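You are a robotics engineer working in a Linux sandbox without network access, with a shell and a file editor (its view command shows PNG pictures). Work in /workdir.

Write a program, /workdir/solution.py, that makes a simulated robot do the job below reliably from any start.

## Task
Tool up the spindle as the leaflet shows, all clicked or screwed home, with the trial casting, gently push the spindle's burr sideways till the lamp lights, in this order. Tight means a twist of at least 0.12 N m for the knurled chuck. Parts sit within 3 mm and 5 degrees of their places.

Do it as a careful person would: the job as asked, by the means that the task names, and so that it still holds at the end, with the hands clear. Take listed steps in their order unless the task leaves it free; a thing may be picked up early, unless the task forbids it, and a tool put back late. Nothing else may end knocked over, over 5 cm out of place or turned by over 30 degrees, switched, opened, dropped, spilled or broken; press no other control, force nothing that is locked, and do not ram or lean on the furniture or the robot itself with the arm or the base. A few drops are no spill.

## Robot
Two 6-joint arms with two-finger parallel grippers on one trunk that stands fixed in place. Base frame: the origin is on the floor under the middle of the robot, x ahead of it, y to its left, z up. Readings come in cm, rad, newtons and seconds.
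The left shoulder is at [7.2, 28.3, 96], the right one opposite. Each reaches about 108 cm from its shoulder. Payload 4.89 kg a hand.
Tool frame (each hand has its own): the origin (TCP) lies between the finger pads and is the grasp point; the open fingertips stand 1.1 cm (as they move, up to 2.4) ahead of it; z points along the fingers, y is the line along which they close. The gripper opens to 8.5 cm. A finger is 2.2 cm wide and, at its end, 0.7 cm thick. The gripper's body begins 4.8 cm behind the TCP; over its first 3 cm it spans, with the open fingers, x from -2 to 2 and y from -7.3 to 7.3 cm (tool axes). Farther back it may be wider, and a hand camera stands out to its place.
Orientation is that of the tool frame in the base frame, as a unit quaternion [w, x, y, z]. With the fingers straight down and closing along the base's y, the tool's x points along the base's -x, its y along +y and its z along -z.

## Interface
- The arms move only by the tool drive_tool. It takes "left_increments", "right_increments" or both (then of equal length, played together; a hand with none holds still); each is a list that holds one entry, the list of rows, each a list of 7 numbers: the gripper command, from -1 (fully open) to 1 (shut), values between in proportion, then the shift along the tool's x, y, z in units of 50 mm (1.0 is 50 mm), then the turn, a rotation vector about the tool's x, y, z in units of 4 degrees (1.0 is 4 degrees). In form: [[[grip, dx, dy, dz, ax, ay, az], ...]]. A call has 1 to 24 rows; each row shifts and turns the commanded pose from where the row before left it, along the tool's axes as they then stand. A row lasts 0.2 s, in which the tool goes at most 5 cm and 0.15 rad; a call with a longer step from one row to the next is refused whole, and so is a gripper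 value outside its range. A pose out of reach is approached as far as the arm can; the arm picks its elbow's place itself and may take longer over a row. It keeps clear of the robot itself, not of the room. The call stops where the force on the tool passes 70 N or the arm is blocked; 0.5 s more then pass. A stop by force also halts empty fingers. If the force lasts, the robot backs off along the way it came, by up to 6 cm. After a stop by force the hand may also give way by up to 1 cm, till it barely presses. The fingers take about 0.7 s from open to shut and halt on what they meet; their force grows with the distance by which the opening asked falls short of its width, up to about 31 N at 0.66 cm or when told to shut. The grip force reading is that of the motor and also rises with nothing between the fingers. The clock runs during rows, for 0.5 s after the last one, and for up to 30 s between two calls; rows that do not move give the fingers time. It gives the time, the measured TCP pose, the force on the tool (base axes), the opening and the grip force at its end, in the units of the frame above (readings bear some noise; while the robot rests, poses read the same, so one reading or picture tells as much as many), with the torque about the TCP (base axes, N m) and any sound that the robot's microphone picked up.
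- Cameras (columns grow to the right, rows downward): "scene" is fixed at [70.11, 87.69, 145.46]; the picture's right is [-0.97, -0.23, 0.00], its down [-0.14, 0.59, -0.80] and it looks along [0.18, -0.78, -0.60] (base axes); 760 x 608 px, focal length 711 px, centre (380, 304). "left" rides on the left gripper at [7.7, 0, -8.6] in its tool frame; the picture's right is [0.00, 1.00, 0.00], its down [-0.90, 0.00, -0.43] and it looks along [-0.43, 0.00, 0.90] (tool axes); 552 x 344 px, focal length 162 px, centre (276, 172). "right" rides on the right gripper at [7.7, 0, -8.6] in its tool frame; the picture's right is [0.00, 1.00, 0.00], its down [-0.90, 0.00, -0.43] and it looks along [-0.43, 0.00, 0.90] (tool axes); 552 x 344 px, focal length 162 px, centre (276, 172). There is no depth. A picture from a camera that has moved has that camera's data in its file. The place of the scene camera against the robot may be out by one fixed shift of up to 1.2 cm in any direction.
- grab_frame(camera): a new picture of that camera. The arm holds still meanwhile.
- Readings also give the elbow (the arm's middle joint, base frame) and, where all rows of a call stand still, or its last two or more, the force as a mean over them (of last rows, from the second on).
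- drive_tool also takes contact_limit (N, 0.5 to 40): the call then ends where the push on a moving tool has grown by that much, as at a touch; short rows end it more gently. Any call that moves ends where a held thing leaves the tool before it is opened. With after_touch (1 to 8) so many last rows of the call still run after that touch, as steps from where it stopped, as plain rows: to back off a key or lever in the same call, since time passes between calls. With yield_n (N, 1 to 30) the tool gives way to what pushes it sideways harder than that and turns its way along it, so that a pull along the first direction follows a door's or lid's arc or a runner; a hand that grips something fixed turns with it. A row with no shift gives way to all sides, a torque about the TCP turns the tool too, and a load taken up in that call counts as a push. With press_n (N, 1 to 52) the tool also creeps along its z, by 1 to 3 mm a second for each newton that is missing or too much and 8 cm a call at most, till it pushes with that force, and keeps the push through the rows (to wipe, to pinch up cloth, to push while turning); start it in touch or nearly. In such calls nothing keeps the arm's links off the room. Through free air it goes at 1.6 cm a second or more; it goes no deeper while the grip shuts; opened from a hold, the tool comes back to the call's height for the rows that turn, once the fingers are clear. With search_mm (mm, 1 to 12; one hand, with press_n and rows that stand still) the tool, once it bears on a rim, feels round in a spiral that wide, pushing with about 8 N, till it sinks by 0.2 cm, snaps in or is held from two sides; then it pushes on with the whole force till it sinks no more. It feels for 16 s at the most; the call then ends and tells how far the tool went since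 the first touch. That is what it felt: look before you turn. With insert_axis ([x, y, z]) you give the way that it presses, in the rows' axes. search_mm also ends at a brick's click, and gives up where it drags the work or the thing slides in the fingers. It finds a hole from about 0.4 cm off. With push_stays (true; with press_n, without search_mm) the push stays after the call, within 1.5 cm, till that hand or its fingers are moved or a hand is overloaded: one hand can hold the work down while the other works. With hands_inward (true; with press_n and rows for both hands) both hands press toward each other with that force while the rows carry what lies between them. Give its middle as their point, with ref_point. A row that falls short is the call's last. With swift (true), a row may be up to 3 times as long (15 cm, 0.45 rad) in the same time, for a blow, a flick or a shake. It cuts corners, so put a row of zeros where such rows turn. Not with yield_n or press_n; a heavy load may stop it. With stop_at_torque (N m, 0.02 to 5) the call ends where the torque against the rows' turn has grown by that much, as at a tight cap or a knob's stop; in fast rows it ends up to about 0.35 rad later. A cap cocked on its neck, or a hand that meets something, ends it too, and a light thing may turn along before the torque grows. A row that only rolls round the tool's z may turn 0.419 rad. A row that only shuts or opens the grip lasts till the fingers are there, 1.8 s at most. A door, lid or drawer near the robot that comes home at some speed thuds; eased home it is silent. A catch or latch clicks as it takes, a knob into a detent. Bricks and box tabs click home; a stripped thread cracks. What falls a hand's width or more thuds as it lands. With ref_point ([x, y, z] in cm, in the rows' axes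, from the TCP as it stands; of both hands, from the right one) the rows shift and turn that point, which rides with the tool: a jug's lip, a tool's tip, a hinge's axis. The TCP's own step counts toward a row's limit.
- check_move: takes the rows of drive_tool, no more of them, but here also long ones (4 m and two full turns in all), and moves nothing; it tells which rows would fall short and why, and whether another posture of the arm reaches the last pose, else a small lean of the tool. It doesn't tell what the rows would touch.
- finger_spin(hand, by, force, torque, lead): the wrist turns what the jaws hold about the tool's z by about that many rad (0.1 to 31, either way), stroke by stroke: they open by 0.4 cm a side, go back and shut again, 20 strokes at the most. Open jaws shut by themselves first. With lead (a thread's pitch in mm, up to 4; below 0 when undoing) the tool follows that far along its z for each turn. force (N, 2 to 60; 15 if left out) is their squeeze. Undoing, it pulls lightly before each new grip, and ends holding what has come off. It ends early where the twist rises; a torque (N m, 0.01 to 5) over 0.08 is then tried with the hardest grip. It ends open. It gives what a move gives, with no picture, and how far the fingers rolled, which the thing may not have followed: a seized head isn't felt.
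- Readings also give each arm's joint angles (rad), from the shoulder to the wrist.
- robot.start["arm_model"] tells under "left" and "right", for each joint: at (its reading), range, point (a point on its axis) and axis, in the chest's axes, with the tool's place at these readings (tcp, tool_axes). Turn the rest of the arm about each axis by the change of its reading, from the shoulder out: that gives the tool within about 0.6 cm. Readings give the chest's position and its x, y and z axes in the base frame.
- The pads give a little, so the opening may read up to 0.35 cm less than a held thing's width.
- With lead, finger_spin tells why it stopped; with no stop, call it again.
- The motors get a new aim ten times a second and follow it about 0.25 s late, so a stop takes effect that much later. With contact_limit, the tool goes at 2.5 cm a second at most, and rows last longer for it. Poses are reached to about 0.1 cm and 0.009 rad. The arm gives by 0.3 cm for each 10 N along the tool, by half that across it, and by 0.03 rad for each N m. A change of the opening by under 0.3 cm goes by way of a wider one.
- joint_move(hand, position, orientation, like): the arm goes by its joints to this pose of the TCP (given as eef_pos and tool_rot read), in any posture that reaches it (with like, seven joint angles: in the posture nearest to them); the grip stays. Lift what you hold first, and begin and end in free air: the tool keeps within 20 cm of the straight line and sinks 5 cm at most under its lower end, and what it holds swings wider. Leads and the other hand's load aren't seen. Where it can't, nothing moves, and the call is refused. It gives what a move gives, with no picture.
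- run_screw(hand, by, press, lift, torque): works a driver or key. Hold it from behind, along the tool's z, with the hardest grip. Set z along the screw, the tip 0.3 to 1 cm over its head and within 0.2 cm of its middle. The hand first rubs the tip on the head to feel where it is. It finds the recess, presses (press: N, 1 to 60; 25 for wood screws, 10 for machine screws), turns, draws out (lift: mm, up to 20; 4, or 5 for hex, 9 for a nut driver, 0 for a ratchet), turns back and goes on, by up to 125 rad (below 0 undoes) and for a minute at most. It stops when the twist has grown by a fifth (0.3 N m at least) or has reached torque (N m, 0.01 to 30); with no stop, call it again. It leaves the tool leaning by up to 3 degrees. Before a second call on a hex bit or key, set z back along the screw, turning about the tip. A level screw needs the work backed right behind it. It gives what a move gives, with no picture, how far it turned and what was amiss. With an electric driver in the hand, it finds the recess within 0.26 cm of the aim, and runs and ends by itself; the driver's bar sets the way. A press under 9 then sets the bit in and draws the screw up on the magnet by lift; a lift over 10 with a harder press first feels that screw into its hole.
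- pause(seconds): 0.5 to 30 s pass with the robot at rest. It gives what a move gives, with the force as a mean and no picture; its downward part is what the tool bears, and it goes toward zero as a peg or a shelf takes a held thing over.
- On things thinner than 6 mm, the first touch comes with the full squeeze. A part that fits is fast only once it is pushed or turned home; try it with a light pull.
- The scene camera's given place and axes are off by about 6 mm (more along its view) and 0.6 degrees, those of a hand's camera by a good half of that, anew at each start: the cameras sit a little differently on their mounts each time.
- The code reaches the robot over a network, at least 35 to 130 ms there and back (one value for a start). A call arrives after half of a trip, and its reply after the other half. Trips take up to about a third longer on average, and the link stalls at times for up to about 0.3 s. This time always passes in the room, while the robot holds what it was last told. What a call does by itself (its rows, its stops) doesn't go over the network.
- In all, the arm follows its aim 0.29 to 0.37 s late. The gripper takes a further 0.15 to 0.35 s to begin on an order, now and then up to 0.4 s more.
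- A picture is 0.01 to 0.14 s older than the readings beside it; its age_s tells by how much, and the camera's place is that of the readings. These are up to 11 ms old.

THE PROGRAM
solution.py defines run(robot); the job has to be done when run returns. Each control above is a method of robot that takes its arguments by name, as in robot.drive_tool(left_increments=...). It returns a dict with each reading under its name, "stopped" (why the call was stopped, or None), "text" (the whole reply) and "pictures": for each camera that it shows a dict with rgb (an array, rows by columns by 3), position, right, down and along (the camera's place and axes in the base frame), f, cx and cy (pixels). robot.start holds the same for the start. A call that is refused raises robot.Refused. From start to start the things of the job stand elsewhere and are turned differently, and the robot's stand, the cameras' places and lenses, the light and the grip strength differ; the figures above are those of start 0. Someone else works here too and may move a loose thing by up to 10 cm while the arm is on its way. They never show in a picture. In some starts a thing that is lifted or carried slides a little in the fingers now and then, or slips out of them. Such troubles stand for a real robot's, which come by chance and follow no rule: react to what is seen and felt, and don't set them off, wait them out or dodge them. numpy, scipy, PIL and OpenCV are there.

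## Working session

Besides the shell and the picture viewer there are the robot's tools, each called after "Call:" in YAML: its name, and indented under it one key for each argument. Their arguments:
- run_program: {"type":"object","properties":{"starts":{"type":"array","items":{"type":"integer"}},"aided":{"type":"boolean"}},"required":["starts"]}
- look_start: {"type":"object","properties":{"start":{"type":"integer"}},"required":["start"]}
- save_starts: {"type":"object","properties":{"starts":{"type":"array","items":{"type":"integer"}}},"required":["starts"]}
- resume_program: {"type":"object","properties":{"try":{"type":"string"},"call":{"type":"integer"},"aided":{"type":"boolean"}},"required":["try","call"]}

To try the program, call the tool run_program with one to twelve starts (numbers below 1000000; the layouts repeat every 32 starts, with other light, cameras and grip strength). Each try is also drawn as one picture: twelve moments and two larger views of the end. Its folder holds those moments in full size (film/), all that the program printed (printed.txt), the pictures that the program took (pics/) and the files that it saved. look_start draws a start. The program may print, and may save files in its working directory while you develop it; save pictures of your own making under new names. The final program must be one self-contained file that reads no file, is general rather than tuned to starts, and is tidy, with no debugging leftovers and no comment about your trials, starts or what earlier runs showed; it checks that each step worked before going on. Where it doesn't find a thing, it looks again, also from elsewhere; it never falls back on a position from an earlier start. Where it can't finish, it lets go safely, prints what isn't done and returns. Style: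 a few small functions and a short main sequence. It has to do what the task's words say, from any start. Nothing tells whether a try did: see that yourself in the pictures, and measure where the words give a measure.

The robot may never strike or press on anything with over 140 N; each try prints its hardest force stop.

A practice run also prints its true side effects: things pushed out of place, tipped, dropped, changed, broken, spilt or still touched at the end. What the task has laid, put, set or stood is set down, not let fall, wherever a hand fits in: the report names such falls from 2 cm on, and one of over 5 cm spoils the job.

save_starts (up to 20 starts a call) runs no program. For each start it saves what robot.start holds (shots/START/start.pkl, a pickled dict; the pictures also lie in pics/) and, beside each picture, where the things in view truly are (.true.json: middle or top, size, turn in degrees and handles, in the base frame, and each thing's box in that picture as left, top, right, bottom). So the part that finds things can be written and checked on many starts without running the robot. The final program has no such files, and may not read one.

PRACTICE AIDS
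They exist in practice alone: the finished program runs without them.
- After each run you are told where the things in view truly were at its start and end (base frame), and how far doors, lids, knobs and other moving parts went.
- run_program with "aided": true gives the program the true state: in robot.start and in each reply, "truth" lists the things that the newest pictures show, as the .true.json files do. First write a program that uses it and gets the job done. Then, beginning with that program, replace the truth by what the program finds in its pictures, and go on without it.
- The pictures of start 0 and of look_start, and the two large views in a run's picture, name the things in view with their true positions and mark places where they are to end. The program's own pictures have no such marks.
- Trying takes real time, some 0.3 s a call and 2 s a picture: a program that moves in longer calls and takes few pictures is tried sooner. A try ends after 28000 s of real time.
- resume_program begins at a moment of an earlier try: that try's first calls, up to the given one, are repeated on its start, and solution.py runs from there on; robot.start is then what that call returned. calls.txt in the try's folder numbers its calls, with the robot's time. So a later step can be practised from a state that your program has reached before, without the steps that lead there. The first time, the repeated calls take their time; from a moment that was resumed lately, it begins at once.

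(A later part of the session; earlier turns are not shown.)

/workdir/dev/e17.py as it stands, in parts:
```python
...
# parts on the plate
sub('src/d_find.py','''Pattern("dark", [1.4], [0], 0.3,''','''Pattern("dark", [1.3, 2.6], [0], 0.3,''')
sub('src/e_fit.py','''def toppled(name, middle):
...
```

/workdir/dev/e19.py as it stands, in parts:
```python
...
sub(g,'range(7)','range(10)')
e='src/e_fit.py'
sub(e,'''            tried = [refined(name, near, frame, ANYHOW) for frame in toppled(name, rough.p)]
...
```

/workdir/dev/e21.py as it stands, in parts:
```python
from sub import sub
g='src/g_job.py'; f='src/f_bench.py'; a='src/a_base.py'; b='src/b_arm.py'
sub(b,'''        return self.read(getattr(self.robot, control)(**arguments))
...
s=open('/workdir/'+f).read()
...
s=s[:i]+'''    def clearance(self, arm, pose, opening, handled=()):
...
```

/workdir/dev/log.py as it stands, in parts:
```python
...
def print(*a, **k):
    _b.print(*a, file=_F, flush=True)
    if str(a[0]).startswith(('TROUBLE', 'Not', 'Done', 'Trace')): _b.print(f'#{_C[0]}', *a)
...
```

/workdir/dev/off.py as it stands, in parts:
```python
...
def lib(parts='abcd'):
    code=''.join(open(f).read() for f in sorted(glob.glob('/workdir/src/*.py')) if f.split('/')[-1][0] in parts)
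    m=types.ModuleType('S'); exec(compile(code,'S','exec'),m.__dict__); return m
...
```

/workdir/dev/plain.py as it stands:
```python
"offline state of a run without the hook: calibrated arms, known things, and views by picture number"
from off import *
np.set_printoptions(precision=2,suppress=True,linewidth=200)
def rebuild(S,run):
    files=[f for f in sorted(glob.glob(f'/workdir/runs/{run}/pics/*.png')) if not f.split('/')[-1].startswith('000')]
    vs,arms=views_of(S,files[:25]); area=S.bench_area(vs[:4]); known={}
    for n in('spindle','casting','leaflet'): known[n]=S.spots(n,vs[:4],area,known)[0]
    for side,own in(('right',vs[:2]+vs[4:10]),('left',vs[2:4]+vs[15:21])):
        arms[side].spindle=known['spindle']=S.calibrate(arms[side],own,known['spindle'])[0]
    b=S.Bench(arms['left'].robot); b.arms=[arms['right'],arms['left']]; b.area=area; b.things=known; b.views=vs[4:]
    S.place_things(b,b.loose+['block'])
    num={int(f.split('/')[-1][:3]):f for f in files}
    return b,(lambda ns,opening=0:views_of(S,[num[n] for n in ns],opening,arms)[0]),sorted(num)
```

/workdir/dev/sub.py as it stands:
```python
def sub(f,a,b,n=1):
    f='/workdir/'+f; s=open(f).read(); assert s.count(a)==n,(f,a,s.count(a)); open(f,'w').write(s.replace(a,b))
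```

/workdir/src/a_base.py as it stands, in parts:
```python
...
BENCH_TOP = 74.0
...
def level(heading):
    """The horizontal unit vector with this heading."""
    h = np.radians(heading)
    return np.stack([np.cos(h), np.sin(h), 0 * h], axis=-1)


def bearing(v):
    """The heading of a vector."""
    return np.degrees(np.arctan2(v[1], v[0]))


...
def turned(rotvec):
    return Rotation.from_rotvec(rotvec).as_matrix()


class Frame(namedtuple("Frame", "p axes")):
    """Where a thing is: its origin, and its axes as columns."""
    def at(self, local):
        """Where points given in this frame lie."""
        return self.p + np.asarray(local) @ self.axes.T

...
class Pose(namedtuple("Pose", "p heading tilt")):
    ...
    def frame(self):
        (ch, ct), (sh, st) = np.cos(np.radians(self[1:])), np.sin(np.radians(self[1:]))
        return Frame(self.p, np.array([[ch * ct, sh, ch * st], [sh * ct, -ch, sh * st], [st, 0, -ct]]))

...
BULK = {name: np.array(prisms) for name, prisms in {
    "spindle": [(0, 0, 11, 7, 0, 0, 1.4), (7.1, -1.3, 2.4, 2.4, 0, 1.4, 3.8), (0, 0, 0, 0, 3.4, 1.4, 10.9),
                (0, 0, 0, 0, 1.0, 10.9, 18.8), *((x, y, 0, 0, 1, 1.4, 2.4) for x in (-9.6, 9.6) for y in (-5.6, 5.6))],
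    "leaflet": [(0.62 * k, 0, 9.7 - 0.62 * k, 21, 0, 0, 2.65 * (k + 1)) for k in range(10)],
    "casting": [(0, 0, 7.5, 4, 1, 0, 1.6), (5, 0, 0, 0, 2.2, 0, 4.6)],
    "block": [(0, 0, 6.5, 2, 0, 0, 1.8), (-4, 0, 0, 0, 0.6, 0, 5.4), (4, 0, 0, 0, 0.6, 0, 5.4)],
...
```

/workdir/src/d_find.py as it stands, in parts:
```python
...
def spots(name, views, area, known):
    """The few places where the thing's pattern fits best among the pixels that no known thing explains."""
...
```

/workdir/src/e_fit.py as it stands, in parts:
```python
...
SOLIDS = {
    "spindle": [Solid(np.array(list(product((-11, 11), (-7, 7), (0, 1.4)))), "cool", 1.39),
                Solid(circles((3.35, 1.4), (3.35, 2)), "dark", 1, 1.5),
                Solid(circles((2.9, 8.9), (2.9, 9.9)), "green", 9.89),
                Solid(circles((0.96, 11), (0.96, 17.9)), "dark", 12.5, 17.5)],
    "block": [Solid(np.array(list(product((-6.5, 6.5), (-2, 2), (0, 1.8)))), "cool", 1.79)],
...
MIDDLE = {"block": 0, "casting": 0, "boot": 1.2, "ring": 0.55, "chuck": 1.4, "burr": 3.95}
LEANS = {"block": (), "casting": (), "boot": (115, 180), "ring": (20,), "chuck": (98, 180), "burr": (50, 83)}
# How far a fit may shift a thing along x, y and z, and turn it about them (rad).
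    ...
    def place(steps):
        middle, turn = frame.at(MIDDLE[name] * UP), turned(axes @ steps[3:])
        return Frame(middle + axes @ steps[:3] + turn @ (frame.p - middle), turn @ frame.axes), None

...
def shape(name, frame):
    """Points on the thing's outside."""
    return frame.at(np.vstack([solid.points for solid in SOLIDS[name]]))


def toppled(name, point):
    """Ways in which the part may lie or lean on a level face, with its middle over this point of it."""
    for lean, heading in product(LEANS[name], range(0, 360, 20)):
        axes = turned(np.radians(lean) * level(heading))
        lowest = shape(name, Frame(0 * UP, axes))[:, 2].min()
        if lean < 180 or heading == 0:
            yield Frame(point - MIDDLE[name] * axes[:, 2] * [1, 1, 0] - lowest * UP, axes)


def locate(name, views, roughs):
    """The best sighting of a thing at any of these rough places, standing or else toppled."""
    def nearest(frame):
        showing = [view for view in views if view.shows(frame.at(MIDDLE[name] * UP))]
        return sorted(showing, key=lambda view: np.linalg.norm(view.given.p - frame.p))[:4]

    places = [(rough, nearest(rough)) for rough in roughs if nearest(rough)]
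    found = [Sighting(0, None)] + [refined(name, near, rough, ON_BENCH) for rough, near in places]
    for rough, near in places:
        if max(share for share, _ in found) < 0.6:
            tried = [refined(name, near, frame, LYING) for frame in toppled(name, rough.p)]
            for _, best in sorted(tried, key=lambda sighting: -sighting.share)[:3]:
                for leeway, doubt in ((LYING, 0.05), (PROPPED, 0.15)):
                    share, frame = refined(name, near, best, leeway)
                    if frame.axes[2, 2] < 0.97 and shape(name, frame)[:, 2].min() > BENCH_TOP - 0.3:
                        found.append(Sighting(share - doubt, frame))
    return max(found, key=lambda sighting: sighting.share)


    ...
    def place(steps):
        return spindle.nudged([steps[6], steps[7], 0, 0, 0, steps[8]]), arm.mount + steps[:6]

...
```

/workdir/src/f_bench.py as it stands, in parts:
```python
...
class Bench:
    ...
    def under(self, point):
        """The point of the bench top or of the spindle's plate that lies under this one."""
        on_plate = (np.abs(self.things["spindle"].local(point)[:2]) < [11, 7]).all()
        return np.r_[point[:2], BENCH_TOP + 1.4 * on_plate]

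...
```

View /workdir/dev/v.png

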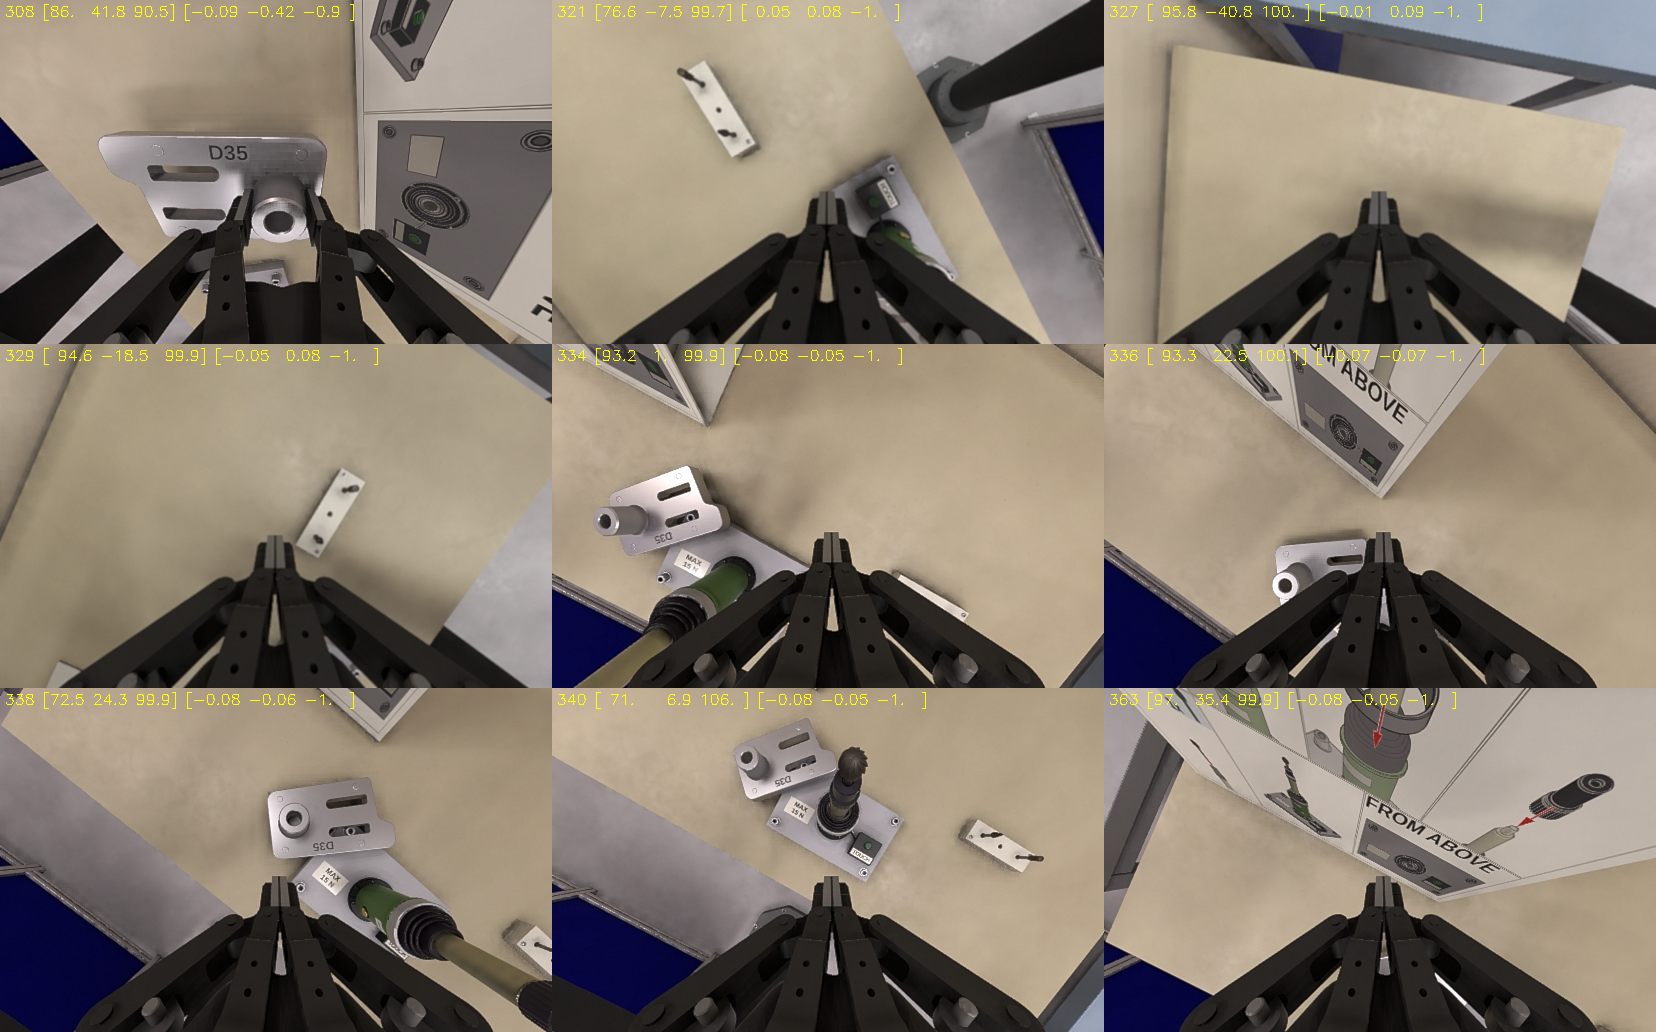

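```bash
cd /workdir && cat > /tmp/ed4.py <<'EOF'
import sys; sys.path.insert(0,'/workdir/dev')
from sub import sub
A,B,C,D,E,F,G=('src/'+n for n in('a_base.py','b_arm.py','c_view.py','d_find.py','e_fit.py','f_bench.py','g_job.py'))
sub(E,'"casting": (), "boot"','"casting": (12,), "boot"')
sub(E,'''    return frame.at(np.vstack([solid.points for solid in SOLIDS[name]]))


def toppled(name, point):
    """Ways in which the part may lie or lean on a level face, with its middle over this point of it."""
    for lean, heading in product(LEANS[name], range(0, 360, 20)):
        axes = turned(np.radians(lean) * level(heading))
''','''    pieces = map(corners, BULK[name]) if name == "casting" else (solid.points for solid in SOLIDS[name])
    return frame.at(np.vstack(list(pieces)))


def toppled(name, rough):
    """Ways in which the thing may lie or lean on a level face, with its middle over this rough place."""
    for lean, heading in product(LEANS[name], range(0, 360, 20)):
        axes = turned(np.radians(lean) * level(heading)) @ rough.axes
''')
sub(E,'yield Frame(point - MIDDLE','yield Frame(rough.p - MIDDLE')
sub(E,'toppled(name, rough.p)','toppled(name, rough)')
sub(E,'''                    if frame.axes[2, 2] < 0.97 and shape(name, frame)[:, 2].min() > BENCH_TOP - 0.3:
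''','''                    leaning = frame.axes[2, 2] < 0.97 or name == "casting"
                    if leaning and shape(name, frame)[:, 2].min() > BENCH_TOP - 0.3:
''')
EOF
python /tmp/ed4.py; cd dev; cat > t28.py <<'EOF'
from plain import *
S=lib('abcdefg'); b,views,nums=rebuild(S,'046_start104')
nums=[n for n in nums if n>320]; known={n:b.things[n] for n in('spindle','leaflet','block')}
rf=S.refined; log=[]
def r2(name,views,frame,leeway,*a):
    x=rf(name,views,frame,leeway,*a); log.append((leeway,x)); return x
S.refined=r2
for g in range(0,len(nums),9):
    V=views(nums[g:g+9]); sp=[s._replace(p=b.under(s.p)) for s in S.spots('casting',V,b.area,known)]; t=time.time(); log.clear()
    x=S.locate('casting',V,sp); print(g,round(x.share,2),x.frame.at(2.3*S.UP),round(S.bearing(x.frame.axes[:,0])),x.frame.axes[2],round(S.shape('casting',x.frame)[:,2].min(),2),round(time.time()-t,1))
    print('    ',[(round(y.share,2),round(S.shape('casting',y.frame)[:,2].min(),1)) for l,y in log if l is S.PROPPED][:3])
EOF
python t28.py | sed 's/np.float64//g'
```

```text
0 0.78 [79.77 21.16 77.47] 137 [-0.1   0.09  0.99] 73.92 3.2
     [(np.float32(0.93), (73.9)), (np.float32(0.93), (73.9)), (np.float32(0.93), (73.9))]
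9 0.73 [79.78 21.17 77.48] 137 [-0.1   0.08  0.99] 74.02 3.7
     [(np.float32(0.87), (74.0)), (np.float32(0.87), (74.0)), (np.float32(0.88), (74.0))]
18 0.72 [79.78 21.19 77.39] 137 [-0.09  0.09  0.99] 73.97 3.8
     [(np.float32(0.87), (74.0)), (np.float32(0.87), (74.0)), (np.float32(0.87), (74.0))]
27 0.77 [79.77 21.15 77.45] 137 [-0.1   0.08  0.99] 73.97 4.0
     [(np.float32(0.92), (74.0)), (np.float32(0.91), (74.0)), (np.float32(0.92), (74.0))]
36 0.73 [79.77 21.18 77.51] 137 [-0.1   0.09  0.99] 73.97 4.6
     [(np.float32(0.87), (74.0)), (np.float32(0.88), (74.0)), (np.float32(0.87), (74.0))]
45 0.8 [79.77 21.16 77.46] 137 [-0.09  0.09  0.99] 74.0 4.5
     [(np.float32(0.95), (74.0)), (np.float32(0.95), (74.0)), (np.float32(0.95), (74.0))]
54 0.76 [79.76 21.17 77.49] 137 [-0.1   0.09  0.99] 73.97 6.0
     [(np.float32(0.91), (74.0)), (np.float32(0.91), (74.0)), (np.float32(0.91), (74.0))]
63 0.74 [79.78 21.15 77.44] 137 [-0.09  0.09  0.99] 74.0 3.8
     [(np.float32(0.89), (74.0)), (np.float32(0.89), (74.0)), (np.float32(0.89), (74.0))]
72 0.78 [79.74 21.2  77.48] 137 [-0.1   0.09  0.99] 73.93 3.6
     [(np.float32(0.93), (73.9)), (np.float32(0.93), (73.9)), (np.float32(0.92), (73.9))]
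```

```bash
cd /workdir && ls && wc -l src/*.py && cat src/a_base.py src/b_arm.py
```

```text
dev
old
pics
runs
shots
solution.py
src
src_old1
src_old2
src_old3
src_old4
start0
x8.py
  181 src/a_base.py
  105 src/b_arm.py
   50 src/c_view.py
   69 src/d_find.py
  147 src/e_fit.py
  176 src/f_bench.py
  472 src/g_job.py
 1200 total
"""Tool up the floating spindle (boot, ring, chuck, burr) and try it with the casting.

The hand cameras find the things by fitting their outlines; the parts are seated by feel, and each step is checked by
its click, its twist or the lamp. The main sequence is in run(), at the end.

Lengths are in cm, forces in N, headings and tilts in degrees.
"""
from collections import namedtuple
from contextlib import suppress
from itertools import cycle, product, takewhile

import cv2
import numpy as np
from scipy import ndimage
from scipy.optimize import least_squares
from scipy.spatial.transform import Rotation

UP = np.array([0.0, 0.0, 1.0])
BENCH_TOP = 74.0
HEADINGS = range(-180, 180, 10)
ATTEMPTS = 10


class Trouble(Exception):
    """A step did not work."""


# ---------------------------------------------------------------- geometry

def unit(v):
    return v / np.linalg.norm(v, axis=-1, keepdims=True)


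def level(heading):
    """The horizontal unit vector with this heading."""
    h = np.radians(heading)
    return np.stack([np.cos(h), np.sin(h), 0 * h], axis=-1)


def bearing(v):
    """The heading of a vector."""
    return np.degrees(np.arctan2(v[1], v[0]))


def wrap(angle):
    """The same angle, between -180 and 180."""
    return (angle + 180) % 360 - 180


def nearest_to(heading, headings=HEADINGS):
    """The headings, those nearest to this one first."""
    return sorted(headings, key=lambda other: abs(wrap(other - heading)))


def turned(rotvec):
    return Rotation.from_rotvec(rotvec).as_matrix()


class Frame(namedtuple("Frame", "p axes")):
    """Where a thing is: its origin, and its axes as columns."""

    def at(self, local):
        """Where points given in this frame lie."""
        return self.p + np.asarray(local) @ self.axes.T

    def local(self, points):
        """Points as seen from this frame."""
        return (points - self.p) @ self.axes

    def carry(self, inner):
        """Where a frame given in this one lies."""
        return Frame(self.at(inner.p), self.axes @ inner.axes)

    def relative(self, outer):
        """Another frame as seen from this one."""
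        return Frame(self.local(outer.p), self.axes.T @ outer.axes)

    def inverse(self):
        return self.relative(standing(0 * UP))

    def nudged(self, step):
        """Shifted along and turned about its own axes."""
        return self.carry(Frame(step[:3], turned(step[3:6])))


def standing(p, heading=0.0):
    """The frame of an upright thing with its foot at this point."""
    return Frame(np.asarray(p, float), turned(np.radians(heading) * UP))


class Pose(namedtuple("Pose", "p heading tilt")):
    """A pose of the TCP with level jaws: the camera is on the heading's side, and the fingers lean that way."""

    @property
    def frame(self):
        (ch, ct), (sh, st) = np.cos(np.radians(self[1:])), np.sin(np.radians(self[1:]))
        return Frame(self.p, np.array([[ch * ct, sh, ch * st], [sh * ct, -ch, sh * st], [st, 0, -ct]]))

    def shifted(self, by):
        return self._replace(p=self.p + by)

    def at_height(self, z):
        return self.shifted((z - self.p[2]) * UP)


def pose_of(frame):
    p, axes = frame
    heading = bearing(np.cross(UP, axes[:, 1]))
    return Pose(p, heading, np.degrees(np.arctan2(axes[:, 2] @ level(heading), -axes[2, 2])))


def line(start, goal, long_way=False, step=4.0):
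    """The poses from start to goal, each one row from the last."""
    turn, lean = wrap(goal.heading - start.heading), goal.tilt - start.tilt
    turn -= np.copysign(360, turn) * long_way
    count = int(max(np.linalg.norm(goal.p - start.p) / step, np.hypot(turn, lean) / 7.5)) + 1
    return [Pose(start.p + s * (goal.p - start.p), start.heading + s * turn, start.tilt + s * lean)
            for s in np.arange(1, count + 1) / count]


# ---------------------------------------------------------------- shapes

# Each thing as rounded prisms over its foot: x, y, half length, half width, radius, bottom, top.
BULK = {name: np.array(prisms) for name, prisms in {
    "spindle": [(0, 0, 11, 7, 0, 0, 1.4), (7.1, -1.3, 2.4, 2.4, 0, 1.4, 3.8), (0, 0, 0, 0, 3.4, 1.4, 10.9),
                (0, 0, 0, 0, 1.0, 10.9, 18.8), *((x, y, 0, 0, 1, 1.4, 2.4) for x in (-9.6, 9.6) for y in (-5.6, 5.6))],
    "leaflet": [(0.62 * k, 0, 9.7 - 0.62 * k, 21, 0, 0, 2.65 * (k + 1)) for k in range(10)],
    "casting": [(0, 0, 7.5, 4, 1, 0, 1.6), (5, 0, 0, 0, 2.2, 0, 4.6)],
    "block": [(0, 0, 6.5, 2, 0, 0, 1.8), (-4, 0, 0, 0, 0.6, 0, 5.4), (4, 0, 0, 0, 0.6, 0, 5.4)],
    "boot": [(0, 0, 0, 0, 2.6, 0, 1.8), (0, 0, 0, 0, 2.0, 0, 3.2)],
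    "ring": [(0, 0, 0, 0, 2.95, 0, 1.1)],
    "chuck": [(0, 0, 0, 0, 1.2, 0, 3.2)],
    "burr": [(0, 0, 0, 0, 0.3, 0, 3.2), (0, 0, 0, 0, 0.8, 3.2, 4.75)],
}.items()}


def distance(prisms, points):
    """From points to the nearest of the prisms."""
    points = points[..., None, :]
    side = np.linalg.norm(np.maximum(np.abs(points[..., :2] - prisms[:, :2]) - prisms[:, 2:4], 0), axis=-1)
    over = np.maximum(points[..., 2] - prisms[:, 6], prisms[:, 5] - points[..., 2])
    return np.hypot(np.maximum(side - prisms[:, 4], 0), np.maximum(over, 0)).min(axis=-1)


def corners(prism):
    """Points around the prism's bottom and top."""
    x, y, length, width, radius, *heights = prism
    around = level(np.arange(15, 360, 30))
    outline = [x, y, 0] + np.sign(around) * [length, width, 0] + around * radius
    return np.vstack([outline + z * UP for z in heights])


def spheres(prisms, frame):
    """Spheres that fill the prisms, as x, y, z, radius."""
    return np.array([(*frame.at([x + i * length, y + j * width, z]), radius)
                     for x, y, length, width, radius, *heights in prisms for z in heights
                     for i in np.linspace(-1, 1, int(length) + 1) for j in np.linspace(-1, 1, int(width) + 1)])


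def finger_reach(opening):
    """How far the fingertips stand ahead of the TCP."""
    return np.sqrt(5.7 ** 2 - (opening / 2 - 0.63) ** 2) - 3.3


def finger_prisms(opening):
    """The fingers and their links in the tool's frame."""
    half, tip = opening / 2, finger_reach(opening)
    one = np.array([(0, half + 0.4, 1.1, 0.4, 0, tip - 1.5, tip), (0, half + 0.9, 1.1, 0.9, 0, tip - 4, tip - 1.5),
                    (0, half + 1.4, 1.5, 1.7, 0, tip - 6.2, tip - 4), (0, half / 2 + 2.9, 1.9, 3, 0, -8.5, tip - 6.2)])
    return np.vstack([one, one * [1, -1, 1, 1, 1, 1, 1], (0, 0, 2, 3.4, 0, -8.5, -5.6)])


def hand_spheres(opening):
    """The fingertips, the fingers' links, and the hand's body and camera in the tool's frame, as x, y, z, radius."""
    half, tip = opening / 2, finger_reach(opening)
    tips = [(x, half + 0.45, tip - back, 0.55) for back in (0.5, 1.4) for x in (-0.6, 0.6)]
    tips += [(0, half + 0.9, tip - 2.8, 1.2)]
    links = [(0, half + 1.4, tip - 5, 1.7), (0, half / 2 + 3, -7.3, 2.3), (0, 1.2, -7.1, 2.3)]
    body = [(0, 0, -11.5, 4.5), (0, 0, -16, 4.8), (0, 0, -20, 5.2), (-4.7, 0, -10.3, 2.5), (-4.7, 0, -12.7, 2.5),
            (8, 0, -9.8, 2.8), (5, 0, -12, 2)]
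    return *(np.vstack([one, np.multiply(one, [1, -1, 1, 1])]) for one in (tips, links)), np.array(body)


# ---------------------------------------------------------------- the arms

Links = namedtuple("Links", "elbow end inner outer roll excess")


class Arm:
    """One arm: its latest readings, its reach and its basic moves."""

    UPPER, FORE, OFFSET, WRIST, HAND = 42.5, 39.2, 13.4, 10.0, 24.2
    ROLL_LIMIT = 168

    def __init__(self, robot, side):
        self.robot, self.side = robot, side
        self.inward = 1 if side == "right" else -1
        self.base = np.add(robot.start["chest position"], robot.start["arm_model"][side]["point"][0])
        self.rest = Pose(np.array([48.0, -50.0 * self.inward, 112.0]), 180, 0)
        self.grip, self.load = 1.0, None
        self.clicked = self.popped = False
        # Learnt from the pictures: the error of the camera's place, and the bench top and the spindle as it sees them.
        self.mount, self.bench_colour, self.spindle = np.zeros(6), None, None
        self.read(robot.start)

    def read(self, reply):
        w, x, y, z = reply[self.side + "_tool_rot"]
        self.frame = Frame(np.array(reply[self.side + "_eef_pos"]), Rotation.from_quat([x, y, z, w]).as_matrix())
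        # Wherever the arm stands, it must be able to move on: near a limit, that limit gives way a little.
        self.allowed_excess = max(self.links(self.frame).excess + 1, 0)
        self.opening = reply[self.side + "_grip_width"]
        self.stopped = reply["stopped"]
        heard = " ".join(line for line in reply["text"].splitlines() if line.startswith("heard"))
        self.clicked |= "snap" in heard
        self.popped |= "pop" in heard
        return reply

    @property
    def pose(self):
        return pose_of(self.frame)

    def links(self, tool):
        """The elbow, the forearm's end, the wrist's two joints, the hand's roll and the excess over the limits."""
        x, y, z = tool.axes.T
        outer = tool.p - self.HAND * z
        reach = outer - self.base
        swing = bearing(reach) - self.inward * np.degrees(np.arcsin(self.OFFSET / np.hypot(*reach[:2])))
        across = level(swing + 90)
        link = unit(np.cross(z, across))
        inner = outer - self.WRIST * link
        end = inner - self.inward * self.OFFSET * across
        span = np.linalg.norm(end - self.base)
        roll = bearing([-link @ x, link @ y])
        stretch = span - (self.UPPER + self.FORE - 0.8)
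        excess = max(abs(roll) - self.ROLL_LIMIT, 3 * stretch, 30 - span, 100 * (abs(z @ across) - 0.9))
        along = (self.UPPER ** 2 - self.FORE ** 2 + span ** 2) / (2 * span)
        way = (end - self.base) / span
        elbow = self.base + along * way + np.sqrt(max(self.UPPER ** 2 - along ** 2, 0)) * np.cross(way, across)
        return Links(elbow, end, inner, outer, roll, excess)

    def roll_between(self, start, goal):
        """How far the last joint turns from one pose to the other."""
        return abs(self.links(start.frame).roll - self.links(goal.frame).roll)

    def above(self, pose, height):
        """The pose raised to this height, or as far as the arm reaches."""
        raised = line(pose, pose.at_height(max(height, pose.p[2])), step=2)
        return [pose, *takewhile(lambda pose: self.links(pose.frame).excess < self.allowed_excess, raised)][-1]

    def call(self, control, **arguments):
        try:
            return self.read(getattr(self.robot, control)(**arguments))
        except self.robot.Refused as refusal:
            raise Trouble(f"the robot refused a move ({refusal})") from refusal

    def drive(self, rows, **how):
        for first in range(0, len(rows), 24):
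            self.call("drive_tool", **{self.side + "_increments": [rows[first:first + 24]]}, **how)
            if self.stopped:
                break

    def follow(self, poses, **how):
        """Go through these poses, one to a row."""
        frames = [self.frame] + [pose.frame for pose in poses]
        steps = [a.relative(b) for a, b in zip(frames, frames[1:])]
        self.drive([np.r_[self.grip, p / 5, Rotation.from_matrix(axes).as_rotvec(degrees=True) / 4].tolist()
                    for p, axes in steps], **how)

    def hold_still(self, rows=1, **how):
        self.drive([[self.grip] + [0.0] * 6] * rows, **how)

    def press(self, force, way, rows, **how):
        """Creep this way until the push has reached the force."""
        self.hold_still(rows, press_n=force, insert_axis=(way @ self.frame.axes).tolist(), **how)

    def jaws(self, opening):
        self.grip = float(np.clip(1 - opening / 4.25, -1, 1))
        self.hold_still()

    def settle(self, pose):
        """A short and exact move through free air."""
        x, y, z, w = Rotation.from_matrix(pose.frame.axes).as_quat().tolist()
        self.call("joint_move", hand=self.side, position=pose.p.tolist(), orientation=[w, x, y, z])

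    def look(self):
        return View(self, self.robot.grab_frame(camera=self.side)["pictures"][self.side])
```

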